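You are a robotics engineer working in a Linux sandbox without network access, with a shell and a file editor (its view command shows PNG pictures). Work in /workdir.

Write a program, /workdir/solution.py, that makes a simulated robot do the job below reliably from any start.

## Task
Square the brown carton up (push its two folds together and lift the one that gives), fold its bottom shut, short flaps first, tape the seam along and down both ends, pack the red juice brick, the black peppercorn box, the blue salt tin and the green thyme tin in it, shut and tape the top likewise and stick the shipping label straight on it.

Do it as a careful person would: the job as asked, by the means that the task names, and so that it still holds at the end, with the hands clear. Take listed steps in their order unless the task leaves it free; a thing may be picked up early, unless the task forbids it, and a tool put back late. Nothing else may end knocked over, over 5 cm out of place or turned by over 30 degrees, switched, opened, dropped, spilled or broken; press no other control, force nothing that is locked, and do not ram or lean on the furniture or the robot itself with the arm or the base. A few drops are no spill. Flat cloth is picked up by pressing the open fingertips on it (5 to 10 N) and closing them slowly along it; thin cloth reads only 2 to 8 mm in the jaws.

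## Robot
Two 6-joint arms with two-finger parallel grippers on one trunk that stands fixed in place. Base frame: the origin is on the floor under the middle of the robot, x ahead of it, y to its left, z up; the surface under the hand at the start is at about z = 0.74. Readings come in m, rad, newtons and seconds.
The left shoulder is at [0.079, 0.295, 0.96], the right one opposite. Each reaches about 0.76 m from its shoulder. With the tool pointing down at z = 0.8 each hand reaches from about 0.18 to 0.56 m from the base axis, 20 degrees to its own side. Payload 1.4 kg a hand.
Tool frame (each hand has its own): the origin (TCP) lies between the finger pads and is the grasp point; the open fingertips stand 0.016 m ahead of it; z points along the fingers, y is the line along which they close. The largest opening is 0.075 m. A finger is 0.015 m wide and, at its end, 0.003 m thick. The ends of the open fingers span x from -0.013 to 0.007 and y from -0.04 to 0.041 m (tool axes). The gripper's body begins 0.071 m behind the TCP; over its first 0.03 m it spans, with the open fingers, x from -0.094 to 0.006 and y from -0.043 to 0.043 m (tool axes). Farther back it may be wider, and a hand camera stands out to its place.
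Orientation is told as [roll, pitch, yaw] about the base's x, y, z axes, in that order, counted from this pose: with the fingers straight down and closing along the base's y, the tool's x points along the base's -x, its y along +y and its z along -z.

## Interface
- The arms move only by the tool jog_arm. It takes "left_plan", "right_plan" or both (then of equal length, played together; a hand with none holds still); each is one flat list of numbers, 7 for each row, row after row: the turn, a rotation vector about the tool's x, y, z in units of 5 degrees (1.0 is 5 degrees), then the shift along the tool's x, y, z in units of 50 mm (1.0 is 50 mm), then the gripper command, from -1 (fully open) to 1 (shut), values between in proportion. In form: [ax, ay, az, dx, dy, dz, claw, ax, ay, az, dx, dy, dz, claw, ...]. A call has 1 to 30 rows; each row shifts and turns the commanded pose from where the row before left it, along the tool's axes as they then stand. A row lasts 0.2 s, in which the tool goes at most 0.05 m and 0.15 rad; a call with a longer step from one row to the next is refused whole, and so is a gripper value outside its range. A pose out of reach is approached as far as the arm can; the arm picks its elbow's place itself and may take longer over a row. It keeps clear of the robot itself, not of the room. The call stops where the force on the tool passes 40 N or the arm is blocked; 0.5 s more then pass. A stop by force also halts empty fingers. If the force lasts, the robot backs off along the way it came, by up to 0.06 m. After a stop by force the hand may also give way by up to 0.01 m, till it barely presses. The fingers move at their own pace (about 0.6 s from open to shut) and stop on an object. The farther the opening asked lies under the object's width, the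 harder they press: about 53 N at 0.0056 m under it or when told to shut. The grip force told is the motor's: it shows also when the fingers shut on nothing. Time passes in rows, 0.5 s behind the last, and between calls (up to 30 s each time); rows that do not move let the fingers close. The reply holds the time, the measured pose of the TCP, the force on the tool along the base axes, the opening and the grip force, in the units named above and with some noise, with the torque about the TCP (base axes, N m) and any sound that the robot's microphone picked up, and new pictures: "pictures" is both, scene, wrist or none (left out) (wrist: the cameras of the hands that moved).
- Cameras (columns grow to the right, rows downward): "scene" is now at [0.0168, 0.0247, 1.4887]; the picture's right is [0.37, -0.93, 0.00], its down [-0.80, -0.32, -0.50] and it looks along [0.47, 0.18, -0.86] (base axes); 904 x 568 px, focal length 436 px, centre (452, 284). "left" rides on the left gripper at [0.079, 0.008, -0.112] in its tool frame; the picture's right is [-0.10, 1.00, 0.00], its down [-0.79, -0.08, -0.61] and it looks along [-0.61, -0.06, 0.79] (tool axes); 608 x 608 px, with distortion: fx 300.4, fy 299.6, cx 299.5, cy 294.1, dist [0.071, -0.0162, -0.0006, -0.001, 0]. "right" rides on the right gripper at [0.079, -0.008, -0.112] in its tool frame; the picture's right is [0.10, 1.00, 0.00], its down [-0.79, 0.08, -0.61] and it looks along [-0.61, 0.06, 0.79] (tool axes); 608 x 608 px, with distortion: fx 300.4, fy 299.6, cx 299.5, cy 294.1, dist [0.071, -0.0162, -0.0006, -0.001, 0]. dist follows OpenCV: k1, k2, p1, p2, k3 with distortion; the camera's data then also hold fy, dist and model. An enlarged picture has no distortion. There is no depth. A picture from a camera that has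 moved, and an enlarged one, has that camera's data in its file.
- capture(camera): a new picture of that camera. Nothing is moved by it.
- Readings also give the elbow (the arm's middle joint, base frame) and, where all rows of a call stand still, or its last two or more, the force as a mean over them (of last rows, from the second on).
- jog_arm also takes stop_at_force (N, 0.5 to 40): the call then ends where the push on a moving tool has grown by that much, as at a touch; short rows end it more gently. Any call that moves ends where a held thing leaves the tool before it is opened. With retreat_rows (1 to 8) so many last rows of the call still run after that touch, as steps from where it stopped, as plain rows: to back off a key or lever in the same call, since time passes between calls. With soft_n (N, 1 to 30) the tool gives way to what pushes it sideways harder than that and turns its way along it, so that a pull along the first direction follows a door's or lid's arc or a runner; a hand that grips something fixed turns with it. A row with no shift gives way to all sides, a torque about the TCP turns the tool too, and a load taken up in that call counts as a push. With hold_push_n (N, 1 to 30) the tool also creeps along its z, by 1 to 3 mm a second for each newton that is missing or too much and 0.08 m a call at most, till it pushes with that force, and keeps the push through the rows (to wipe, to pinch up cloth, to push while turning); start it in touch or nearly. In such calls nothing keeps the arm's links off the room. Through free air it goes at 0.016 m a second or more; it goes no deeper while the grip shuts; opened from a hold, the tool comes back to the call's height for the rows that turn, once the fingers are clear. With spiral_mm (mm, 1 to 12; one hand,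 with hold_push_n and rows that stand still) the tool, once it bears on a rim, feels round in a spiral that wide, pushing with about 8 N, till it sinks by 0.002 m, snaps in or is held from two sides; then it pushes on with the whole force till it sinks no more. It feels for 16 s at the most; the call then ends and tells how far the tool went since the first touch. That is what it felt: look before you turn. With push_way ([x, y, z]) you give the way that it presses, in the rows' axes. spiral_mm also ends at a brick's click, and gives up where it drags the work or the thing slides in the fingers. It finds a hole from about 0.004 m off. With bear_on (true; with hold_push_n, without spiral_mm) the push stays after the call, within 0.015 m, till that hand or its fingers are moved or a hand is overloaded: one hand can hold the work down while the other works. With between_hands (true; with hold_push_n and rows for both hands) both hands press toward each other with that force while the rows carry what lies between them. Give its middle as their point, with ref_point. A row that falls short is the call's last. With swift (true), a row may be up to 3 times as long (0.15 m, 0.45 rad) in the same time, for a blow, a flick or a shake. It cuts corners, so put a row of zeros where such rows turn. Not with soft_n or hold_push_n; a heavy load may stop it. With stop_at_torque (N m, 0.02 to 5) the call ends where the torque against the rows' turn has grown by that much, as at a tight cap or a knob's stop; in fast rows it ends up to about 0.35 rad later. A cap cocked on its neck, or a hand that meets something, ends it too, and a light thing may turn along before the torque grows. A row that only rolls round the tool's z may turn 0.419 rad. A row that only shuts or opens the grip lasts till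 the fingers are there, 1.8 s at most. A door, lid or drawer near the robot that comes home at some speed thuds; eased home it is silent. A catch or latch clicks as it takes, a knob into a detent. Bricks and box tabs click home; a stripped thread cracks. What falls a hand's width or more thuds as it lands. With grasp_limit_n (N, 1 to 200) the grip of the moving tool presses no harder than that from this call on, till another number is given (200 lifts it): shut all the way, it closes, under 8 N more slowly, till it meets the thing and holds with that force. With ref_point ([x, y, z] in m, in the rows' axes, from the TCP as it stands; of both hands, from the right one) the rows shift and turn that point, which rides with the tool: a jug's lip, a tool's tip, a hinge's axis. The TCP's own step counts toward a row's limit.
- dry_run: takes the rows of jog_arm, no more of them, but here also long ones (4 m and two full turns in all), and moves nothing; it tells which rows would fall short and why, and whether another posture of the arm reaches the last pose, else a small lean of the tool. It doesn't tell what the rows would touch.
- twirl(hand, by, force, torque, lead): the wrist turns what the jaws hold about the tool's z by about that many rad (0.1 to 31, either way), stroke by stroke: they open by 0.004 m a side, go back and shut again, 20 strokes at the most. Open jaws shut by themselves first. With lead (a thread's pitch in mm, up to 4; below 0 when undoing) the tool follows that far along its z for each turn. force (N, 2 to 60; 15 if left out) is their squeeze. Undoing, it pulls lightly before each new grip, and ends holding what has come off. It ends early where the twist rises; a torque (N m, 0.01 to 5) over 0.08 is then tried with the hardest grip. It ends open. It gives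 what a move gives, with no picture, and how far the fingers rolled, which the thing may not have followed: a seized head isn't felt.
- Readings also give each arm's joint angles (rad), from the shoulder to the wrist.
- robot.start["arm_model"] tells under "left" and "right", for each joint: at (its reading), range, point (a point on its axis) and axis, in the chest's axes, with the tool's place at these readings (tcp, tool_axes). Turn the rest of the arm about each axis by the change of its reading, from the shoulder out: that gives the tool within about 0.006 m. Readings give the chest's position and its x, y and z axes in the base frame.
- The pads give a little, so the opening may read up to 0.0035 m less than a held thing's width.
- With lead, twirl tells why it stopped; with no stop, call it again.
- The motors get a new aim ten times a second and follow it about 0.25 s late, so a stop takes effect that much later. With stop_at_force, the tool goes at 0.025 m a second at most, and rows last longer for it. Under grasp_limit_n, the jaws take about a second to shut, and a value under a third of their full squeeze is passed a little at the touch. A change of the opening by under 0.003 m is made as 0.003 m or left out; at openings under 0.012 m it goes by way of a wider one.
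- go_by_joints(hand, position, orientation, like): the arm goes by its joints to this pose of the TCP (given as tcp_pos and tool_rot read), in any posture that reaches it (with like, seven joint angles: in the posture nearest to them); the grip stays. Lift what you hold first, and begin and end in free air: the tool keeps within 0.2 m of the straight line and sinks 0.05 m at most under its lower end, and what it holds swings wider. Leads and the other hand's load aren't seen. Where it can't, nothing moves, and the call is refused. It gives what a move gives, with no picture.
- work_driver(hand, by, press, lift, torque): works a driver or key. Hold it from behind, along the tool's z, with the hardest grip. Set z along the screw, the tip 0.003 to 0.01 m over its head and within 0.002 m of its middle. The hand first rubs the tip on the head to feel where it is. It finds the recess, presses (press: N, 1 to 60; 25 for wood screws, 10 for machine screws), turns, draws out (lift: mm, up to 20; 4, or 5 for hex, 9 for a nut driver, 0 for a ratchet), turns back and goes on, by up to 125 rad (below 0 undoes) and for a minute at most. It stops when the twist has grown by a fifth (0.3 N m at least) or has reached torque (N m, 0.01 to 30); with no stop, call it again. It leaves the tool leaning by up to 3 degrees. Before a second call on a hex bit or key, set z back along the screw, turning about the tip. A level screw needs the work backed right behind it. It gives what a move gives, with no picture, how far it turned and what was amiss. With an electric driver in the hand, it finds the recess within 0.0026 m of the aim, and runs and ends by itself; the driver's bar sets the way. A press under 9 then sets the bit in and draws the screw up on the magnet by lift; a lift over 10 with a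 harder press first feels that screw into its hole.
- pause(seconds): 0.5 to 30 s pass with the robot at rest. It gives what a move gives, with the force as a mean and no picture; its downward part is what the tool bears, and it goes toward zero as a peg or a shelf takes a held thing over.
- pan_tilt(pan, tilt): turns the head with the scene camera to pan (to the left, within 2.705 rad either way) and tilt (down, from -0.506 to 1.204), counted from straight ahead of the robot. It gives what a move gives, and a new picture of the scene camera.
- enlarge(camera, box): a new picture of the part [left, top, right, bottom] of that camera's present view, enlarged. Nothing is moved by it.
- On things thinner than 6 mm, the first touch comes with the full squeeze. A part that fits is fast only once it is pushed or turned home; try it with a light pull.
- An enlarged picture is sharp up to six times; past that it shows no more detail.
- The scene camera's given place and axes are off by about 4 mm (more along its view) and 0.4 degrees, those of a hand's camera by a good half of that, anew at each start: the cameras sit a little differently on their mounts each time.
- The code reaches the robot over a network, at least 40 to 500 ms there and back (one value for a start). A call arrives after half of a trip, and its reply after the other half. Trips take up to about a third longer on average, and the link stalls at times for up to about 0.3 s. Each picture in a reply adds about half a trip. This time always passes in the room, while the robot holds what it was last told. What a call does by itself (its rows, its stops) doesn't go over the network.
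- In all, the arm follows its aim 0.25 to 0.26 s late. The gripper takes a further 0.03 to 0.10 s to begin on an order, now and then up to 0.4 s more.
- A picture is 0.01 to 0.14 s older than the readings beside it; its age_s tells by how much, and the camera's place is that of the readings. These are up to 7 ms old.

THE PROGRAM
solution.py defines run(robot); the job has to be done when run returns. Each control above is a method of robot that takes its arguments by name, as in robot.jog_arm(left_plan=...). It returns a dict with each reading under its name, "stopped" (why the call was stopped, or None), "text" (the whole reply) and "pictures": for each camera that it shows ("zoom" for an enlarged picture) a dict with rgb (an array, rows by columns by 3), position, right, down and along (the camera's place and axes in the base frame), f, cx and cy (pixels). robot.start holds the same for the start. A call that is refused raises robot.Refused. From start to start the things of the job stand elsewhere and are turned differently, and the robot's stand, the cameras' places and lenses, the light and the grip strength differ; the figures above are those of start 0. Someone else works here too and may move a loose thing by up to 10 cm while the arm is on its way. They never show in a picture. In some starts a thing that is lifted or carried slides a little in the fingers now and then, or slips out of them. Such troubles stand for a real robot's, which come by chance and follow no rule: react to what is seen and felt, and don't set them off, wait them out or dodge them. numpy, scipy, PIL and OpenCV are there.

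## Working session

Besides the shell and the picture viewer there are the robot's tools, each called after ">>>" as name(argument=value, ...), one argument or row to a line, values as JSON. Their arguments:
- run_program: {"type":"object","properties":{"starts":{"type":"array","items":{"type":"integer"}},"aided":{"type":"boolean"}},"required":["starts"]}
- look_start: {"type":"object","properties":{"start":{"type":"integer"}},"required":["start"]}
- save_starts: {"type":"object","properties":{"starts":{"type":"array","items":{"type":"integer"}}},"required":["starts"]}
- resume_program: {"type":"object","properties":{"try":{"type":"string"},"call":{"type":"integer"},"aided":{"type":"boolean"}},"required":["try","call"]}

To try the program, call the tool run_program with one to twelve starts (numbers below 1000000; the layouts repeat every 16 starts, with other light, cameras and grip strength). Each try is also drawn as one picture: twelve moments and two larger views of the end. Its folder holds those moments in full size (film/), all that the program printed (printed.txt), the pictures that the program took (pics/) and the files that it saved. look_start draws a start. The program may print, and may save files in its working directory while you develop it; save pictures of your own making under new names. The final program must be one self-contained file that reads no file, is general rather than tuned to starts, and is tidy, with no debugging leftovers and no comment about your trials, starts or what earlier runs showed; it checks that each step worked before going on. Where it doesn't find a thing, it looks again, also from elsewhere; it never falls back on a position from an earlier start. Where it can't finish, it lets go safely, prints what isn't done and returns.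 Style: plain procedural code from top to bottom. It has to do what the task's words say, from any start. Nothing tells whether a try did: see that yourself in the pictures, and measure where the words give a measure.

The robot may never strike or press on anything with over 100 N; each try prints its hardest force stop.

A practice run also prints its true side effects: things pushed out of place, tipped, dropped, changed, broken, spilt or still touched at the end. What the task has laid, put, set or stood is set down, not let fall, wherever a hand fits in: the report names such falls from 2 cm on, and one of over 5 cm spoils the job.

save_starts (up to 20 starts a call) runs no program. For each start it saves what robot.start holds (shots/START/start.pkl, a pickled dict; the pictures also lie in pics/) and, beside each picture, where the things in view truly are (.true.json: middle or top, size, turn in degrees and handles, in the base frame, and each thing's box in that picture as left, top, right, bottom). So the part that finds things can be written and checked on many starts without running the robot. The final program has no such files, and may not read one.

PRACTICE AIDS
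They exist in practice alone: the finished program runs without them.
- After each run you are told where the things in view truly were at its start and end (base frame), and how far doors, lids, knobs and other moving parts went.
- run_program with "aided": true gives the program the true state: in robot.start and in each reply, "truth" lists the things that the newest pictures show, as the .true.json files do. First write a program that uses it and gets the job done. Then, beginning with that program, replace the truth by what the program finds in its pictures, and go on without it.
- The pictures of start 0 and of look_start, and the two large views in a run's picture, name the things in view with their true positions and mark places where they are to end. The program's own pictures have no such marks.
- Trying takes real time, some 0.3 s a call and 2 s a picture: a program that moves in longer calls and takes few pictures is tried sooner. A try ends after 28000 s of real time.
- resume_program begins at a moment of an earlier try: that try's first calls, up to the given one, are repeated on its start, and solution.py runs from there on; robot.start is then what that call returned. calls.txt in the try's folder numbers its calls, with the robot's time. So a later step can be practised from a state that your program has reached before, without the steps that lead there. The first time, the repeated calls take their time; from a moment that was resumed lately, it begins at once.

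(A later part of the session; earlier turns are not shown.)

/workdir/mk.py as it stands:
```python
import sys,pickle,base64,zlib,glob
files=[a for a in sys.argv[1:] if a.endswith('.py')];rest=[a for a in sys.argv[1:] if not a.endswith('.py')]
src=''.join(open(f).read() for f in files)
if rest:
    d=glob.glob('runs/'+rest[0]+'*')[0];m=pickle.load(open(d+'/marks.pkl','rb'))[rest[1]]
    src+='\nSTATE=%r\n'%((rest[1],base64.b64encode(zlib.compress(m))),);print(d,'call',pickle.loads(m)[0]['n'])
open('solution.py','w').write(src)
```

```bash
cd /workdir && ls && wc -l src/* && cat b.sh && cat src/a_arm.py
```

```text
b.sh
cal.pkl
dev.py
dv.py
e1.py
ed.py
gun0.py
job1.py
job1_old.py
l.sh
label1.py
last.sh
lg.sh
lib2.py
ll.sh
log.txt
m.sh
marks.pkl
mk.py
mock.py
mont.py
o.py
off.py
old
pack1.py
pics
q.sh
r.sh
runs
see1.py
shots
solution.py
sq.sh
src
start0
t1.py
t10.py
t2.py
t3.py
t4.py
t5.py
t6.py
t7.py
t8.py
tab.py
tape1.py
v
x16.py
x17.py
x20.py
x21.py
  296 src/a_arm.py
  133 src/b_see.py
  173 src/c_find.py
  233 src/d_square.py
   58 src/e_gun.py
  163 src/f_fold.py
   87 src/g_tape.py
   60 src/h_pack.py
   46 src/i_label.py
   38 src/j_run.py
   48 src/z_dev.py
 1335 total
# b.sh [last step] [run mark]
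L=${1:-99}; [ $# -gt 0 ] && shift; python mk.py src/*.py "$@"; sed -i "s/^LAST = 99/LAST = $L/" solution.py; python -m pyflakes solution.py 2>/dev/null; python -c "import solution"
import itertools
import re
import cv2
import numpy as np
from scipy.spatial.transform import Rotation
HANDS = ('left', 'right')
OTHER = {'left': 'right', 'right': 'left'}
TABLE = 0.74
D = np.pi / 180
S = {}
class Failed(Exception): pass
def V(*a): return np.array(a, float)
X, Y, Z = np.eye(3)
DOWN = np.diag([-1., 1., -1.])
def norm(v): return np.linalg.norm(v, axis=-1)
def unit(v): return np.asarray(v, float) / norm(v)[..., None]
def expm(w): return cv2.Rodrigues(np.asarray(w, float))[0]
def logm(R): return Rotation.from_matrix(R).as_rotvec()
def rx(a): return expm(X * a)
def ry(a): return expm(Y * a)
def rz(a): return expm(Z * a)
def wrap(a): return (a + np.pi) % (2 * np.pi) - np.pi
def heading(v): return np.arctan2(v[1], v[0])
def level(a): return V(np.cos(a), np.sin(a), 0)
def axes(z, x):
    z = unit(z); x = unit(np.asarray(x, float) - np.dot(x, z) * z)
    return np.column_stack([x, np.cross(z, x), z])
def frame(R, p):
    T = np.eye(4); T[:3, :3] = R; T[:3, 3] = p
    return T
def inv(T): return frame(T[:3, :3].T, -T[:3, :3].T @ T[:3, 3])
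def at(T, *p): return np.asarray(p[0] if len(p) == 1 else p, float) @ T[:3, :3].T + T[:3, 3]
def shifted(T, d): return frame(T[:3, :3], T[:3, 3] + d)
def between(a, b, t): return frame(a[:3, :3] @ expm(logm(a[:3, :3].T @ b[:3, :3]) * t), a[:3, 3] + (b[:3, 3] - a[:3, 3]) * t)
# ---- the arms; a pose is the frame of the fingertips
BASE = {'left': V(0.06, 0.3, 0.96), 'right': V(0.06, -0.3, 0.96)}
UPPER, FORE, FORE_BEND, LINK = 0.264, np.hypot(0.245, 0.06), np.arctan2(0.06, 0.245), 0.074
TCP = V(0, 0, -0.016)
WRIST = V(-0.044, 0, -0.1823)
LOW = V(-2.58, -1.535, 0.035, -1.535, -1.535, -2.059)
HIGH = V(2.58, 2.059, 3.054, 1.535, 1.535, 2.059)
STIFF = V(80, 80, 80, 10, 10, 10)
SAG = 0.12
S['fix'] = {h: np.zeros(24) for h in HANDS}
def dot(a, b): return np.sum(a * b, -1)
def ideal_joints(hand, T):
    T = np.asarray(T); x, z = T[..., :3, 0], T[..., :3, 2]
    w = T[..., :3, 3] + T[..., :3, :3] @ WRIST - BASE[hand]
    turn = np.arctan2(w[..., 1], w[..., 0])
    out = np.stack([np.cos(turn), np.sin(turn), 0 * turn], -1)
    swing = np.arcsin(np.clip(dot(z, np.cross(Z, out)), -1, 1))
    dip = np.arctan2(-z[..., 2], dot(z, out))
    r, h = dot(w, out) - 0.02 - LINK * np.cos(dip), w[..., 2] + LINK * np.sin(dip)
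    d = np.hypot(r, h)
    bend = np.arccos(np.clip((d * d - UPPER ** 2 - FORE ** 2) / (2 * UPPER * FORE), -1, 1))
    shoulder = np.arctan2(r, h) - np.arctan2(FORE * np.sin(bend), UPPER + FORE * np.cos(bend))
    x0 = -np.sin(dip)[..., None] * out - np.cos(dip)[..., None] * Z
    q = np.stack([turn, shoulder, bend + FORE_BEND, wrap(dip + np.pi / 2 - shoulder - bend - FORE_BEND), swing, np.arctan2(dot(np.cross(x0, x), z), dot(x0, x))], -1)
    return q, d
def ideal_links(hand, q):
    q = np.asarray(q, float)[..., None]; c, s = np.cos, np.sin
    out = c(q[..., 0, :]) * X + s(q[..., 0, :]) * Y
    lean = lambda a: s(a) * out + c(a) * Z
    a = q[..., 1, :] + q[..., 2, :]; b = a + q[..., 3, :]
    shoulder = BASE[hand] + 0.02 * out
    elbow = shoulder + UPPER * lean(q[..., 1, :])
    f = elbow + FORE * lean(a - FORE_BEND); w = f + LINK * lean(b)
    z = lean(b) * c(q[..., 4, :]) + np.cross(Z, out) * s(q[..., 4, :]); x0 = lean(b + np.pi / 2)
    x = x0 * c(q[..., 5, :]) + np.cross(z, x0) * s(q[..., 5, :])
    T = np.zeros(q.shape[:-2] + (4, 4)); T[..., 3, 3] = 1
    T[..., :3, :3] = np.stack([x, np.cross(z, x), z], -1); T[..., :3, 3] = w - T[..., :3, :3] @ WRIST
    balls = [shoulder + (elbow - shoulder) * t for t in (0.5, 0.75, 1)] + [f - t * lean(a) for t in (0.22, 0.16, 0.11, 0.055, 0)] + [w - 0.062 * x0, (w + f) / 2 - 0.03 * x0]
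    return T, np.stack(balls, -2)
ARM_RADII = V(0.05, 0.05, 0.05, 0.048, 0.042, 0.038, 0.036, 0.04, 0.042, 0.03)
def nudge(x): return frame(expm(x[:3]), x[3:])
def slack(q, fix):
    """How far the joints truly stand from their readings: a fixed part and the sag under the arm's weight."""
    a = q[..., 1] + q[..., 2]; b = a + q[..., 3]
    wrist = 1.1 * np.sin(b); elbow = wrist + 4.4 * np.sin(a - FORE_BEND)
    load = np.stack([0 * a, elbow + 7.8 * np.sin(q[..., 1]), elbow, wrist, 0.43 * np.cos(b) * np.sin(q[..., 4]), 0 * a], -1)
    return fix[:6] + (SAG + fix[6:12]) * load / STIFF
def seat(hand, fix): return shifted(nudge(fix[12:18]), BASE[hand] - expm(fix[12:15]) @ BASE[hand])
def links(hand, q, fix=None):
    """True poses for joint readings, and the middles of the balls that cover the arm."""
    fix = S['fix'][hand] if fix is None else fix; q = np.asarray(q, float)
    T, arm = ideal_links(hand, q + slack(q, fix)); B = seat(hand, fix)
    return B @ T, at(B, arm)
def fk(hand, q): return links(hand, q)[0]
def ik(hand, T):
    """Joint readings for true poses, and how far (rad) they keep from the arm's limits."""
    q, d = ideal_joints(hand, inv(seat(hand, S['fix'][hand])) @ np.asarray(T)); q = q - slack(q - slack(q, S['fix'][hand]), S['fix'][hand])
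    return q, np.minimum(np.minimum(q - LOW, HIGH - q).min(-1), (UPPER + FORE - d) * 10)
FINGER = np.array([(0.002, 0.001, -0.003, 0.003), (-0.008, 0.001, -0.003, 0.003), (0.001, 0.002, -0.016, 0.004), (-0.014, 0.002, -0.016, 0.004), (0, 0.003, -0.031, 0.005), (-0.022, 0.003, -0.031, 0.005),
                   (-0.002, 0.007, -0.051, 0.008), (-0.02, 0.007, -0.051, 0.008), (-0.038, 0.007, -0.051, 0.008), (-0.006, 0.014, -0.076, 0.014), (-0.04, 0.014, -0.076, 0.014), (-0.078, 0.012, -0.079, 0.013)])
PALM = np.array([(-0.044, 0, -0.182, 0.033), (-0.044, 0, -0.146, 0.031), (0.085, 0, -0.138, 0.02), (0.055, 0, -0.143, 0.013), (0.033, 0, -0.145, 0.012), (0.01, 0, -0.147, 0.012)]
                + [(x, y, -0.103, 0.017) for x in (-0.078, -0.044, -0.01) for y in (-0.028, 0, 0.028)])
def hand_balls(width, held=None):
    one = FINGER + V(0, width / 2, 0, 0)
    return np.vstack([np.stack([one, one * V(1, -1, 1, 1)], 1).reshape(-1, 4), PALM] + ([] if held is None else [held]))
def balls(hand, q, width=None):
    T, arm = links(hand, q)
    b = hand_balls(S['width'][hand] if width is None else width, S['held'][hand])
    return np.concatenate([b[:, :3] @ np.swapaxes(T[..., :3, :3], -1, -2) + T[..., None, :3, 3], arm], -2), np.r_[b[:, 3], ARM_RADII]
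def carry(hand, T, b): S['held'][hand] = None if b is None else np.column_stack([at(T, b[:, :3]), b[:, 3]])
def box(T, *size): return T, V(*size) / 2
def box_gap(b, P):
    d = np.abs((P - b[0][..., None, :3, 3]) @ b[0][..., :3, :3]) - b[1]
    return norm(np.maximum(d, 0)) + np.minimum(d.max(-1), 0)
def gap(hand, q, width=None, touch=(), skip=(), tips=16, other=None, carton=None):
    """The least room (m) round the arm. The fingertips may touch the things in touch; those in skip don't count."""
    P, r = balls(hand, q, width); least = np.full(P.shape[:-2], 1.0)
    for name, boxes in {**S['things'], **({'carton': carton} if carton else {})}.items():
        if name in skip: continue
        k = tips if name in touch else 0
        for b in boxes: least = np.minimum(least, (box_gap(b, P[..., k:, :]) - r[k:]).min(-1))
    if 'arm' not in skip:
        O, o = balls(OTHER[hand], np.reshape([joints(OTHER[hand]), S['aim'][OTHER[hand]]] if other is None else other, (-1, 6))); O, o = O.reshape(-1, 3), np.tile(o, len(O))
        d2 = dot(P, P)[..., None] + dot(O, O) - 2 * P @ O.T
        least = np.minimum(least, (np.sqrt(np.maximum(d2, 0)) - r[:, None] - o).min((-1, -2)) - 0.005)
    n = len(r) - len(ARM_RADII)
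    own = norm(P[..., :n, None, :] - np.concatenate([P[..., n:n + 3, :], np.broadcast_to(BASE[hand], P[..., :1, :].shape)], -2)[..., None, :, :]) - r[:n, None] - 0.05
    return np.minimum(least, own.min((-1, -2)))
def jacobian(hand, q, point=V(0, 0, 0)):
    T = fk(hand, q + 1e-4 * np.vstack([np.zeros(6), np.eye(6)]))
    p = T[:, :3, 3] + T[:, :3, :3] @ point
    return np.hstack([p[1:] - p[0], logm(T[1:, :3, :3] @ T[0, :3, :3].T)]).T / 1e-4
def give(hand, q, force, point=V(0, 0, 0)):
    """How far the soft joints yield while the hand pushes with this force, short of where the robot deems the arm blocked."""
    J = jacobian(hand, q, point)[:3]; yielded = J.T @ force / STIFF
    return yielded * min(1, 0.1 / (norm(J @ yielded) + 1e-9))
def droop(hand, Q):
    """How far the joints yield under what the hand holds."""
    return np.array([give(hand, q, *S['load'][hand]) if S['load'][hand] else 0 * q for q in Q])
def felt(hand, point=V(0, 0, 0)):
    q = joints(hand)
    return np.linalg.lstsq(jacobian(hand, q, point)[:3].T / STIFF[:, None], S['aim'][hand] - q, rcond=None)[0]
# ---- calls
def reading(hand):
    r = S['last']; R = Rotation.from_euler('xyz', r[hand + '_tool_rot']).as_matrix() @ DOWN
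    return frame(R, r[hand + '_tcp_pos'] - R @ TCP)
def pose(hand): return fk(hand, joints(hand))
def tip(hand): return pose(hand)[:3, 3]
def joints(hand): return ideal_joints(hand, reading(hand))[0]
def opening(hand): return S['last'][hand + '_opening']
def begin(robot):
    S.update(robot=robot, last=robot.start, n=0, heard='', adrift=set(), held={h: None for h in HANDS}, load={h: None for h in HANDS}, taken={h: None for h in HANDS}, rng=np.random.default_rng(0), head=np.zeros(6), at={}, kind={})
    S['mount'] = {h: inv(reading(h)) @ camera_frame(robot.start['pictures'][h]) for h in HANDS if h in robot.start['pictures']}; S['size'] = 904, 568
    S['aim'], S['sent'] = [{h: joints(h) for h in HANDS} for _ in range(2)]
    S['width'] = {h: min(opening(h), 0.075) for h in HANDS}
    S['things'] = {'table': [box(frame(np.eye(3), (0.5, 0, TABLE - 0.1)), 3, 3, 0.2)], 'plate': [box(frame(np.eye(3), (0, 0, 0.87)), 0.314, 0.82, 0.05)],
                   'mast': [box(frame(np.eye(3), (-0.04, 0, 1.25)), 0.08, 0.08, 0.7)]}
def call(name, **kw):
    S['n'] += 1  # dev
    try: r = getattr(S['robot'], name)(**kw)
    except S['robot'].Refused as error: raise Failed('the robot refuses: %s' % error)
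    if 'left_tcp_pos' in r: S['last'] = r
    S['heard'] += ' '.join(re.findall('heard:(.*)', r['text']))
    truth()  # dev
    return r
def note(hand, sent): S['sent'][hand] = sent; S['aim'][hand] = sent - droop(hand, [sent - droop(hand, [sent])[0]])[0]
def play(ways, speed=0.24, widths=None, rest=0, **kw):
    """Send the arms' aims through lists of joint angles of equal length."""
    S['width'].update(widths or {})
    ways = {h: np.vstack([S['sent'][h], np.clip(w + droop(h, w), LOW + V(0, 0, 0.4, 0, 0, 0) + 0.02, HIGH - 0.02)]) for h, w in ways.items()}
    n = len(next(iter(ways.values()))); fine = np.linspace(0, n - 1, 8 * n - 7)
    along = lambda w, t: np.stack([np.interp(t, np.arange(n), c) for c in w.T], -1)
    cost = np.full(len(fine) - 1, 1e-6)
    for h, w in ways.items():
        Q = along(w, fine); T = fk(h, Q)
        turn = norm(logm(np.swapaxes(T[:-1, :3, :3], 1, 2) @ T[1:, :3, :3]))
        cost = np.max([cost, norm(np.diff(T[:, :3, 3] + T[:, :3, :3] @ TCP, axis=0)) / 0.2 / speed, turn / min(0.14, speed * 1.2), np.abs(np.diff(Q, axis=0)).max(1) / 0.2], 0)
    total = np.r_[0, np.cumsum(cost)]
    times = np.r_[np.interp(np.linspace(0, total[-1], int(np.ceil(total[-1] * 1.03)) + 1), total, fine), [n - 1] * rest]
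    ways = {h: along(w, times) for h, w in ways.items()}
    for i in range(0, len(times) - 1, 30):
        plans = {}
        for h, w in ways.items():
            T = ideal_links(h, w[i:i + 31])[0] @ frame(np.eye(3), TCP); step = np.linalg.inv(T[:-1]) @ T[1:]
            claw = np.full(len(step), np.clip(1 - S['width'][h] / 0.0375, -1, 1))
            plans[h + '_plan'] = np.column_stack([logm(step[:, :3, :3]) / (5 * D), step[:, :3, 3] / 0.05, claw]).ravel().tolist()
        r = call('jog_arm', **plans, **kw)
        for h, w in ways.items(): note(h, w[i:i + 31][-1])
        extra = [l for l in r['text'].split('\n') if not l.startswith(('t:', 'left_', 'right_', 'chest', 'head', 'stops so far', 'left joints', 'right joints'))]  # dev
        P('#%d t=%.1f' % (S['n'], r['t']), ' | '.join('%s p=%s F=%s o=%.4f' % (h[0], tip(h), np.round(felt(h), 1), opening(h)) for h in ways), *extra)  # dev
        if r['stopped'] or 'out of reach' in r['text']:
            P('!!', r['stopped'])  # dev
            bearing = {h: [S['aim'][h]] for h in HANDS if h not in ways and norm(felt(h)) > 3}
            row = min(i + int(re.search(r'row (\d+)', r['stopped'] or r['text'])[1]), len(times) - 1)
            for h in HANDS if r['stopped'] else ways: note(h, joints(h) if r['stopped'] else ways[h][row]); S['adrift'].add(h)
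            P('   ft', *[S['last'][h + '_ft_force'] for h in HANDS])  # dev
            if 'left the tool' in r['text'] and all(S['held'][h] is None for h in ways):
                if bearing: play(bearing)
                return play({h: w[row:] for h, w in ways.items()}, speed, **kw)
            raise Failed(r['stopped'] or 'out of reach')
    return r
def line(hand, poses, start=None, step=0.012):
    """Joint angles along straight lines through the poses."""
    way, a = [], fk(hand, S['aim'][hand]) if start is None else start
    for b in poses:
        n = int(max(norm(b[:3, 3] - a[:3, 3]) / step, norm(logm(a[:3, :3].T @ b[:3, :3])) / 0.08)) + 1
        way += [between(a, b, (k + 1) / n) for k in range(n)]; a = b
    q, m = ik(hand, way)
    if m.min() < 0: P('UNREACHABLE', hand, q[m.argmin()], m.min())  # dev
    return q
def go(hand, *poses, speed=0.1, width=None, **kw):
    return play({hand: line(hand, poses)}, speed, None if width is None else {hand: width}, **kw)
def jaws(hand, width, **kw): return play({hand: [S['aim'][hand]]}, widths={hand: width}, **kw)
def bear(hand, T, force=0 * Z, point=0 * Z):
    """The aims with which the hand stands at these poses while it pushes with these forces."""
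    q = ik(hand, np.reshape(T, (-1, 4, 4)))[0]
    return [a + give(hand, a, f, point) for a, f in zip(q, np.broadcast_to(force, (len(q), 3)))]
def push(hand, T, force, speed=0.06, point=0 * Z, **kw): return play({hand: bear(hand, T, force, point)}, speed, **kw)
def servo(hand, T, times=2, speed=0.06, limit=15):
    """Go to a pose, making up for what the joints lag, with no more than this force."""
    goal = ik(hand, T)[0]; off = S['aim'][hand] - joints(hand)
    for i in range(times):
        if i: off = S['aim'][hand] - goal + 0.9 * (goal - joints(hand))
        force = norm(np.linalg.lstsq(jacobian(hand, goal)[:3].T / STIFF[:, None], off, rcond=None)[0])
        play({hand: [goal + off * min(1, limit / (force + 1e-9))]}, speed)
def route(hand, a, b, room=0.025, **kw):
    """A free way through joint space from a to b; near its ends it may be as tight as they are."""
    ends = gap(hand, np.array([a, b]), **kw); rng = S['rng']
    def free(u, v):
        Q = np.linspace(u, v, int(np.abs(u - v).max() / 0.04) + 2)
        need = np.minimum(room, np.minimum(ends[0] - 0.002 + 0.05 * norm(Q - a), ends[1] - 0.002 + 0.05 * norm(Q - b)))
        return (gap(hand, Q, **kw) >= need).all()
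    if free(a, b): return [b]
    trees = [[(a, None)], [(b, None)]]
    def trace(node): return [] if node is None else trace(node[1]) + [node[0]]
    for k in range(3000):
        one, two = trees[k % 2], trees[1 - k % 2]
        goal = np.clip(a + (b - a) * rng.random() + rng.normal(size=6) * rng.choice([0.2, 0.5, 1.0]) + V(0, -0.2, 0, 0, 0, 0), LOW + V(0.1, 0.8, 0.7, 0.1, 0.3, 0.1), HIGH - V(0.1, 0.1, 0.3, 0.1, 0.3, 0.1))
        near = min(one, key=lambda n: norm(n[0] - goal)); q = near[0] + (goal - near[0]) * min(1, 0.5 / norm(goal - near[0]))
        if not free(near[0], q): continue
        one.append((q, near)); meet = min(two, key=lambda n: norm(n[0] - q))
        if free(q, meet[0]):
            way = trace(one[-1]) + trace(meet)[::-1]; way = way[::-1] if k % 2 else way
            for _ in range(30):
                way = [p for u, v in zip(way, way[1:]) for p in ([u, (u + v) / 2] if len(way) < 6 else [u])] + [b]
                i, j = sorted(rng.choice(len(way), 2, replace=False))
                if j > i + 1 and free(way[i], way[j]): way = way[:i + 1] + way[j:]
            return way[1:]
    raise Failed('no free way for the %s hand' % hand)
def travel(hand, goal, width=None, speed=0.24, **kw):
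    q = ik(hand, goal)[0] if np.ndim(goal) == 2 else goal
    wide = max(S['width'][hand], width or 0) if width is None or norm(q - S['aim'][hand]) < 0.8 else width
    play({hand: route(hand, S['aim'][hand], q, width=wide, **kw)}, speed, None if width is None else {hand: width})
    if hand in S['adrift']:
        T = ideal_links(hand, S['sent'][hand])[0]; S['adrift'].remove(hand)
        r = call('go_by_joints', hand=hand, position=at(T, TCP).tolist(), orientation=Rotation.from_matrix(T[:3, :3] @ DOWN).as_euler('xyz').tolist())
        P('sync', hand, np.round(felt(hand), 1), r['t'], r['text'][:150])  # dev
def ways(make, *ranges):
    """The lists of poses that make gives for all settings, and a small price for those that come later in their ranges."""
    index = list(itertools.product(*[range(len(r)) for r in ranges]))
    WHICH.append([[r[i] for r, i in zip(ranges, k)] for k in index])  # dev
    return np.array([make(*[r[i] for r, i in zip(ranges, k)]) for k in index]), np.sum(index, 1) * 3e-4, WHICH[-1]
def pick(hand, T, options, enough=0.02, **kw):
    """The best of these ways, laid into the frame T, and its room and reach as a share of enough."""
    poses = T @ options[0]; q, m = ik(hand, poses)
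    score = np.minimum(m.min(1) * 0.1, (1.5 - np.abs(np.diff(q, axis=1)).max((1, 2), initial=0)) * 0.1); ok = score > 0
    if ok.any(): score[ok] = np.minimum(score[ok], gap(hand, q[ok], **kw).min(1))
    score = np.minimum(score, enough) - ~ok; k = (score - options[1]).argmax()
    if not S.get('quiet'): P('  chose', hand, options[2][k], round(score[k], 4), why(hand, poses[k], enough, **kw))  # dev
    return poses[k], score[k] / enough
def aim_axes(lean, toward, camera):
    """Fingers tilted by lean from straight down toward a heading, with the camera on the side of another heading."""
    return expm(level(toward - np.pi / 2) * lean) @ rz(camera + np.pi) @ DOWN
def tool(lean, toward, camera, *p):
    """A pose with the fingers tilted from straight down toward a heading, and the camera so far round from that heading, in degrees."""
    return frame(aim_axes(lean * D, toward * D, (toward + camera) * D), p[0] if len(p) == 1 else p)
def place(x, y, turn): return frame(rz(turn), V(x, y, TABLE))
CORNERS = np.array(list(itertools.product((-1, 1), repeat=3)), float)
GRID = np.array(list(itertools.product(np.linspace(-1, 1, 7), np.linspace(-1, 1, 5), [0])))
def clearance(boxes, own='carton'):
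    """The least room between these boards and the other things."""
    P = np.vstack([at(T, GRID * half) for T, half in boxes])
    others = [b for name, group in S['things'].items() if name != own for b in group[name == 'table':]]
    O = np.vstack([at(T, CORNERS * half) for T, half in others])
    return min([box_gap(b, P).min() for b in others] + [box_gap(b, O).min() for b in boxes])
def inside(P):
    """How far these points keep from the table's edges."""
    return (TOP[1][:2] - np.abs(at(inv(S['at']['table']), P)[..., :2])).min()
def search(rate, choices, prices):
    """The choice with the best rating less its price; a rating is 1 at most."""
    best = -np.inf, None
    quiet = S.get('quiet'); S['quiet'] = True  # dev
    for k in np.argsort(prices):
        if 1 - prices[k] <= best[0]: break
        worst = 1
        for r in rate(choices[k]):
            worst = min(worst, r)
            if worst - prices[k] <= best[0]: break
        else: best = worst - prices[k], choices[k], worst
    S['quiet'] = quiet  # dev
    if not quiet: P('  search', np.round(best[2], 2), 'price %.2f' % (best[2] - best[0]))  # dev
    return best[1:]
```

```bash
cd /workdir && cat src/d_square.py
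```

```text
# ---- measuring the carton; its frame K is in its middle, with x toward the left wall and z toward the top
def carton_state(): return S['K'], S['skew'], S['flaps']
def set_carton(K, skew, flaps):
    S.update(K=K, skew=skew, flaps=np.array(flaps, float)); S['things']['carton'] = panels(*carton_state())
def stages(states):
    """The carton's boards, each with a frame for every one of these states."""
    return [(np.array([b[0] for b in same]), same[0][1]) for same in zip(*[panels(*state) for state in states])]
def resting(K, skew, flaps):
    """The carton's frame, moved up or down till its lowest corner is on the table."""
    return shifted(K, (TABLE - min(at(T, CORNERS * half)[:, 2].min() for T, half in panels(K, skew, flaps))) * Z)
def sheet():
    """The frame of the lying carton's front wall."""
    K = S['K']
    return place(*at(K, V(np.cos(S['skew']), -np.sin(S['skew']), 0) * WIDTH / 2)[:2], heading(K[:3, 2]))
def fit_carton(pic, K, skew, flaps, give_skew, give_flaps):
    """The carton's state near this one that best fits the picture, and the share of its outline that does."""
    def state(x):
        a, T = skew + x[3], slid(K, x)
        if abs(K[2, 1]) > 0.7: T[2, 3] = TABLE + BOARD + np.sin(a) * WIDTH / 2
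        return T, a, flaps + x[4:].reshape(2, 4)
    spread = np.r_[0.02, 0.02, 10 * D, give_skew * D, np.broadcast_to(give_flaps, (2, 4)).ravel() * D]
    fits = [fit_outline([pic], 'brown', lambda x: solids(panels(*state(x))), V(0, 0, 0, s * give_skew * D, *[0] * 8), spread, (48, 32, 16, 8, 5), part=0.6) for s in (0, -1, 1)[:1 + 2 * (give_skew > 2)]]
    x, share = max(fits, key=lambda f: f[1])
    return state(x), share
def measure(skew=1, flaps=1, hands=HANDS):
    """Look at the carton, and fit its place, its skew and its flaps, these within about so many degrees of what is expected or of what was before the last step."""
    park(*hands); guesses = [carton_state()] + S.pop('before', []); pic = close_up(S['K'][:3, 3], 0.22)
    fits = [fit_carton(pic, *guess, skew, flaps) for guess in guesses]; state, share = fits[np.argmax([f[1] - 0.04 * k for k, f in enumerate(fits)])]
    P('  shares', np.round([f[1] for f in fits], 2))  # dev
    for K, *shape in guesses:
        if share > 0.7: break
        wide = close_up(K[:3, 3], 0.4); bodies = solids(panels(np.eye(4), *shape))
        K = max((refine([wide], 'brown', bodies, slid(K, x), 0.035) for x in itertools.product(V(0, -0.07, 0.07), V(0, -0.07, 0.07), V(0, -25, 25) * D)), key=lambda f: f[1])[0]
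        pic = close_up(K[:3, 3], 0.22); state, share = max((state, share), fit_carton(pic, K, *shape, skew, flaps), key=lambda f: f[1])
    if share > 0.45: set_carton(*state)
    report('measured %.2f' % share, pic)  # dev
    if hands == HANDS: watch()
    return share > 0.6
def let_go():
    """Take the force off the empty hands, open them a little, and draw them back the way that has most room."""
    hands = [hand for hand in HANDS if S['held'][hand] is None]
    for hand in hands: attempt(play, {hand: [joints(hand)]}, 0.1, {hand: max(S['width'][hand], min(opening(hand) + 0.012, 0.075))}, grasp_limit_n=200)
    for hand in hands:
        T = pose(hand)
        if gap(hand, joints(hand), skip=['arm']) > 0.04: continue
        options = ways(lambda back, up: [shifted(T, d * unit(up * Z - back * T[:3, 2])) for d in (0.03, 0.06)], (1, 0.3), (0, 0.5, 1))
        attempt(go, hand, *pick(hand, np.eye(4), options, 0.005)[0])
    for hand in HANDS:
        if S['taken'][hand]: attempt(put_back, hand)
def attempt(step, *arguments, **named):
    """Do a step; gives what kept it from its end, if anything did."""
    try: step(*arguments, **named)
    except Failed as error:
        P('TROUBLE', error)  # dev
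        return str(error)
def persist(step, done, tries=3):
    """Do a step till the check after it holds."""
    for _ in range(tries):
        P('STEP', step.__name__, S['n'], round(S['last']['t']))  # dev
        before = carton_state(); trouble = attempt(step); S['before'] = [before]
        if trouble: let_go()
        good = done(); S.pop('before', None)
        if good: return
    raise Failed(trouble or 'the check after it failed')
def best(*rated):
    """The ways among these that all can be gone."""
    if min(r[1] for r in rated) < -0.7: raise Failed('the hands cannot reach that')
    return rated
# ---- squaring the carton up
def sheet_room(C):
    """The room round the flat carton in this frame, which has to stay on the table."""
    return min(clearance([(C @ SHEET[0], SHEET[1])]), inside(at(C, SHEET[0][:3, 3])) - 0.05)
def sheet_path(C, goal):
    """Frames on the flat carton's way to a goal: straight, or with its turn made at a spot that has room for it."""
    a, b = C @ SHEET[0], goal @ SHEET[0]; need = min(sheet_room(C), 0.012) - 0.002
    def path(spot):
        stops = [a, b] if spot is None else [a, frame(a[:3, :3], spot), frame(b[:3, :3], spot), b]
        count = lambda u, v: int(max(norm(u[:3, 3] - v[:3, 3]) / 0.02, norm(logm(u[:3, :3].T @ v[:3, :3])) / 0.1)) + 2
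        return [C] + [between(u, v, t) @ inv(SHEET[0]) for u, v in zip(stops, stops[1:]) for t in np.linspace(0, 1, count(u, v))[1:]]
    spots = spread_over(a, V(0.24, 0.24), 0.03); prices = norm(spots - a[:3, 3]) + norm(spots - b[:3, 3])
    spot, rating = search(lambda p: (1 + (sheet_room(T) - need) / 0.01 for T in path(p)[::-1]), [None, *spots], np.r_[0, prices])
    return path(spot), rating
def dragging_ways(path):
    """For each hand, the best way for its open fingertips to ride on the flat carton through these frames."""
    frames = np.array([path[0], *path, path[-1]]); heights = [0.05] + [0.011] * len(path) + [0.05]; other = None
    spots = [V(x, y, 0) for x in (-0.09, 0, 0.09) for y in (0.065, -0.03, -0.12, -0.21)]; left = lambda p: at(path[len(path) // 2], p)[1]
    for hand in ('right', 'left'):
        spots = sorted(spots, key=left, reverse=hand == 'left'); turn = -heading(frames[len(path) // 2][:3, 0]) / D
        options = ways(lambda p, lean, toward: [tool(lean, turn + toward, 180, *p[:2], z) for z in heights], spots[:6], (0, 14), (40,) if hand == 'right' else (-40,))
        W, rating = pick(hand, frames, options, 0.015, width=0.05, touch=['table'], skip=['carton'] + ['arm'] * (other is None), other=other)
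        other = ik(hand, W[::2])[0]
        yield W, rating
def drag(path):
    """Drag the flat carton along this path under both hands' fingertips, as far as they can follow it."""
    count, rating = search(lambda n: (r for _, r in dragging_ways(path[:n])), range(len(path), 1, -1), np.linspace(0, 1, len(path) - 1))
    riders = {hand: W for hand, (W, rating) in zip(('right', 'left'), best(*dragging_ways(path[:count])))}
    for hand, W in riders.items(): travel(hand, W[0], 0.05)
    for hand, W in riders.items(): servo(hand, shifted(W[1], 0.012 * Z))
    play({hand: bear(hand, W[1], -6 * Z) for hand, W in riders.items()}, 0.05)
    play({hand: bear(hand, W[2:-1], -6 * Z + 2.5 * unit(np.diff(W[1:-1, :3, 3], axis=0) + 1e-6)) for hand, W in riders.items()}, 0.05)
    loc(path[count - 1], 'dragged')  # dev
    play({hand: bear(hand, W[-2:]) for hand, W in riders.items()}, 0.08)
    set_carton(lying(path[count - 1], S['skew']), S['skew'], S['flaps'])
def notch(angle, dip, toward, camera, x=0.0, width=0.032):
    """The pose in which the open fingertips straddle the lying carton's right fold when its walls stand at this angle."""
    dip = np.clip(angle + 22 * D, dip * D, 68 * D); T = tool(90 - dip / D, toward, camera, 0 * Z); a = max(angle, dip)
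    fold = V(x, -LENGTH / 2 - WIDTH * np.cos(angle) - BOARD * np.sin(angle), BOARD + WIDTH * np.sin(angle) - BOARD * np.cos(angle))
    deep = min(width * np.cos(dip) / np.sin(a), (fold[2] + 0.002) / np.sin(dip))
    return shifted(T, fold + deep * V(0, np.cos(a), -np.sin(a)) + np.sign(T[2, 1]) * T[:3, 1] * width / 2)
NOTCHES = (42, 48, 54, 60), (90, 80, 100, 70, 110), (90, -90)
def pinch(half, side, slant, along, flip):
    """A pose in a flap's frame with the jaws near its corner, slanted from along the hinge toward the hinge."""
    z = V(-side * np.cos(slant * D), -np.sin(slant * D), 0)
    return frame(axes(z, np.cross(z, Z) * flip), V(side * (half - 0.018 - along), FLAP / 2 - 0.018, 0) + 0.012 * z)
def grab_flap(hand):
    jaws(hand, 0)
    if not 0.001 < opening(hand) < 0.006: raise Failed('the flap is not in the hand')
def raised(C, skew, angle):
    """The lying carton's state with these degrees of skew, and the back bottom flap raised by so many."""
    return lying(C, skew * D), skew * D, turned(S['flaps'], 0, {2: -angle * D})
def flap_edge(angle): return V(0.003 - HEIGHT / 2 - FLAP * np.cos(angle * D), -0.13, 0.006 + FLAP * np.sin(angle * D))
def from_below(R, p): return frame(R, p + np.sign(R[2, 1]) * R[:, 1] * 0.015)
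LIFT = (2, 42), (2, 58), (2, 74), (2, 88), (15, 88), (30, 88), (45, 88), (58, 88), (70, 88), (50, 88), (32, 88), (30, 65), (30, 48)
def opening_ways(C):
    """The right hand's way under the back flap and up with it, and the left hand's onto the back wall and onto the front flap."""
    flaps = [panels(*raised(np.eye(4), *state))[6][0] for state in LIFT]
    def way(flip, toward, slant, lean):
        R = aim_axes(lean * D, toward * D, (toward + 90 * flip) * D); grip = pinch(0, -1, slant, -0.038, flip) @ offset(0, 0, -0.009)
        return [from_below(R, p) for p in (V(-0.145, -0.13, 0.04), V(-0.145, -0.13, 0), flap_edge(42))] + [F @ grip for F in flaps] + [flaps[-1] @ grip @ offset(0, 0, -0.045)]
    W, rating = pick('right', C, ways(way, (1, -1), (0, 12, 24, -12), (90, 102, 114, 126), (48, 54, 42)), 0.012, width=0.03, touch=['table'], skip=['arm', 'carton']); Q = ik('right', W)[0]
    yield W, rating
    presses = ways(lambda lean, toward, camera, y: [tool(lean, toward, camera, -0.015, y, z) for z in (0.05, 0.011)], (12, 20, 26), (-60, -30, -90), (180, 135, -135, 90, -90), (-0.085, -0.07, -0.055))
    yield pick('left', C, presses, 0.015, width=0.04, touch=['table'], skip=['carton'], other=Q[:4])
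    pins = ways(lambda lean, toward, camera: [tool(lean, toward, camera, -0.073, -0.079, 0.004) @ offset(0, 0, -back) for back in (0.09, 0, 0, 0, 0, 0.09)], (42, 48, 35), (0, -12, -24, -36), (90, -90, 180))
    yield pick('left', C, pins, 0.008, width=0, touch=['table', 'carton'], other=Q[6:12], carton=stages([raised(C, skew, 88) for skew in (2, 2, 20, 45, 70, 32)]))
def open_carton():
    """Raise the back flap and pinch it; pin the front flap under it, and lift the back wall, so that the walls part."""
    C = sheet(); A = C[:3, :3]; ((above, low, _, *lift, off), _), ((up, down), _), ((near, pin, *_), _) = best(*opening_ways(C))
    travel('left', up, 0.04); servo('left', shifted(down, 0.012 * Z)); push('left', down, -14 * Z); anchor = tip('left')
    def moved(T): return shifted(T, (tip('left') - anchor) * V(1, 1, 0))
    def spot(*p): return moved(from_below(low[:3, :3], at(C, *p)))
    if S['flaps'][0, 2] > -12 * D:
        travel('right', above, 0.03); servo('right', shifted(low, 0.015 * Z)); go('right', shifted(low, -0.004 * Z), speed=0.05)
        go('right', spot(-0.135, -0.13, -0.001), spot(-0.118, -0.13, -0.001), speed=0.025); push('right', pose('right'), 3 * A[:, 0])
        error = (at(inv(C), tip('right') - spot(flap_edge(0))[:3, 3] + C[:3, 3]) + V(0.003, 0, 0.003)) * V(1, 0, 1)
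        loc(C, 'edge'); P('  error', np.round(error, 4))  # dev
        for angle in (8, 18, 30, 42, 24):
            servo('right', spot(flap_edge(angle) + error), limit=9)
            loc(C, 'flap')  # dev
        set_carton(*raised(C, 2, 18))
    else: travel('right', lift[0] @ offset(0, 0, -0.045), 0.05); error = 0 * Z
    S['flaps'][0, 2] = 0; lift = [moved(shifted(T, A @ error * V(1, 1, 0))) for T in lift]; pin = moved(pin); servo('right', lift[0], limit=6); grab_flap('right')
    loc(C, 'pinched')  # dev
    set_carton(*raised(C, 2, 42)); lift_off('left', moved(down)); travel('left', shifted(near, 0.1 * C[:3, 1] + 0.05 * Z), 0, skip=['carton'])
    for T in lift[1:4]:
        push('right', T, -6 * Z, point=at(inv(T), at(C, 0.02, -0.13, 0)))
        loc(C, 'turn')  # dev
    set_carton(*raised(C, 2, 88)); travel('left', near); go('left', shifted(pin, 0.012 * Z)); servo('left', shifted(pin, 0.008 * Z), limit=5); push('left', pin, -16 * Z)
    loc(C, 'pinned')  # dev
    set_carton(*raised(C, 2, 45))
    for T, (skew, _), force in zip(lift[4:11], LIFT[4:11], (4, 5, 5, 5, 5, 1, 0)):
        push('right', T, force * A @ V(0, np.sin(skew * D), np.cos(skew * D)))
        loc(C, 'lift')  # dev
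    set_carton(*raised(C, 30, 45)); push('left', pin, 0 * Z); go('left', shifted(pin, 0.01 * Z), near); park('left')
    go('right', *lift[11:]); jaws('right', 0.03); go('right', lift[-1] @ offset(0, 0, -0.045))
    loc(C, 'open')  # dev
def turned(flaps, end, angles):
    flaps = flaps.copy()
    for i, a in angles.items(): flaps[end, i] = a
    return flaps
UPRIGHT, FULL = 100 * D, 136 * D
def squeezing_angles(skew): return np.linspace(min(skew, 90 * D), UPRIGHT, int(max(UPRIGHT - skew, 0) / (13 * D)) + 2)
def squeezing_ways(C, skew):
    """The best shift of the carton, and with it the left hand's way at the left fold and the right hand's with the right fold."""
    angles = squeezing_angles(skew); lean = lambda a: max(3, a / D - 50); y = LENGTH / 2 + 0.004
    stops = ways(lambda t, x: [tool(lean(skew), t, -90, x, y + 0.011 + z * np.tan(lean(skew) * D), z) for z in (0.06, 0)] + [tool(lean(a), t, -90, x, y, 0.001) for a in angles]
                 + [tool(lean(UPRIGHT), t, -90, x, y + 0.1, 0.12)], (-90, -75, -105, -60), (0, -0.015, -0.03))
    arc = [skew, *angles, *np.linspace(UPRIGHT + 6 * D, FULL, 4), *(FULL - V(15, 30, 44) * D)]
    folds = ways(lambda *how: [shifted(notch(skew, *how), V(0, -0.045, 0.04))] + [notch(a, *how) for a in arc], *NOTCHES)
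    def plan(shift):
        G = C @ offset(*shift); frames = np.array([C, C] + [G] * (len(angles) + 1))
        yield G, min([clearance(panels(lying(G, a), a)) for a in (skew, 60 * D, UPRIGHT, FULL)] + [inside(at(G, CORNERS * V(0.06, 0.105, 0)))]) / 0.015
        yield pick('left', frames, stops, 0.015, width=0, touch=['table', 'carton'], skip=['arm'], carton=stages([(lying(T, a), a) for T, a in zip(frames, [skew, skew, *angles, UPRIGHT])]))
        yield pick('right', np.array([*frames] + [G] * 6), folds, 0.012, width=0.032, touch=['table'], skip=['carton', 'arm'])
    shifts = np.array([(x, y, 0) for x in (0, -0.03, -0.06, 0.03) for y in np.arange(-0.13, 0.02, 0.026)])
    return list(plan(search(lambda s: (r for _, r in plan(s)), shifts, 2 * norm(shifts))[0]))
def bend_walls():
    """Push the two folds together, and press the walls on over so far that they spring back to square."""
    if min(r for _, r in squeezing_ways(sheet(), S['skew'])) < 0: move_carton(lying(S['opening'], S['skew']), 0); measure(6, 6)
    C = sheet(); A = C[:3, :3]; angles = squeezing_angles(S['skew'])
    (G, _), ((above, down, *stop, away), _), ((near, first, *arc), _) = best(*squeezing_ways(C, S['skew']))
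    P('  shift', at(inv(C), G[:3, 3]))  # dev
    def squeeze(L, R, force, speed=0.08):
        across = L[:3, 3] - R[:3, 3]; F = force * unit(across)
        play({'left': bear('left', L, -F * V(1, 1, 0) - 3 * Z), 'right': bear('right', R, F)}, speed)
        loc(G, round(force, 1))  # dev
        return dot(tip('left') - tip('right') - across, unit(across))
    travel('left', above, 0); servo('left', shifted(down, 0.018 * Z)); push('left', down, -4 * Z)
    travel('right', near, 0.032); go('right', shifted(first, -0.03 * A[:, 1]), first, speed=0.06)
    squeeze(shifted(stop[0], (C - G)[:3, 3]), first, 4, 0.03); loose, more = squeeze(stop[0], arc[0], 5, 0.05), 0
    for L, R, a in zip(stop[1:], arc[1:], angles[1:]):
        while squeeze(L, R, min(13, 30 * norm(L[:3, 3] - R[:3, 3]) / np.sin(a)) + more) - loose > 0.003 + 0.012 * np.sin(a):
            more += 2.5
            if more > 8: raise Failed('the walls do not give')
        more = max(0, more - 2.5); set_carton(lying(G, a / 2), a / 2, S['flaps'])
    arc = arc[len(stop):]
    play({'left': bear('left', stop[-1], -2 * A[:, 1]), 'right': bear('right', arc[0], A @ V(0, 2.5, -12))}, 0.08)
    go('left', shifted(stop[-1], A @ V(0, 0.02, 0.02)), away)
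    for T, force in zip(arc[1:], (11, 10, 10, 4, 2, 0)):
        push('right', T, A @ V(0, 0.2, -1) * force)
        loc(G, np.round(at(inv(G), T[:3, 3]), 3))  # dev
    go('right', shifted(arc[-1], A @ V(0, -0.06, 0.05)))
    set_carton(lying(G, 90 * D), 90 * D, S['flaps'])
def opening_rating(C):
    yield sheet_room(C) / 0.012
    yield from (r for _, r in opening_ways(C))
    yield from (r + 0.3 for _, r in squeezing_ways(C, 30 * D))
def opening_spot():
    """The best frame for the flat carton to be opened in, and its rating."""
    C = sheet(); spots = [C] + [place(*p) for p in itertools.product(np.arange(0.4, 0.55, 0.02), np.arange(-0.105, 0.13, 0.025), np.arange(-21, 36, 8) * D)]
    return search(opening_rating, spots, [0] + [0.3 + norm((T - C)[:3, 3]) + 0.1 * norm(T[:3, 0] - C[:3, 0]) for T in spots[1:]])
def part_walls():
    """Drag the flat carton to where both hands can work on it, and open it there."""
    goal, rating = opening_spot(); S['opening'] = goal
    P('  opening spot', np.round(goal[:2, 3], 3), round(heading(goal[:3, 0]) / D), round(rating, 2))  # dev
    for drags in range(4):
        if min(opening_rating(sheet())) > min(rating, 0.8) - 0.3 - 0.2 * drags: break
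        drag(sheet_path(sheet(), goal)[0]); measure()
    open_carton()
def square_up():
    measure(); persist(part_walls, lambda: measure(8) and S['skew'] > 12 * D)
    mark('opened')  # dev
    persist(bend_walls, lambda: measure(12, turned(np.ones((2, 4)), 0, {2: 10})) and abs(S['skew'] - 90 * D) < 9 * D)
```

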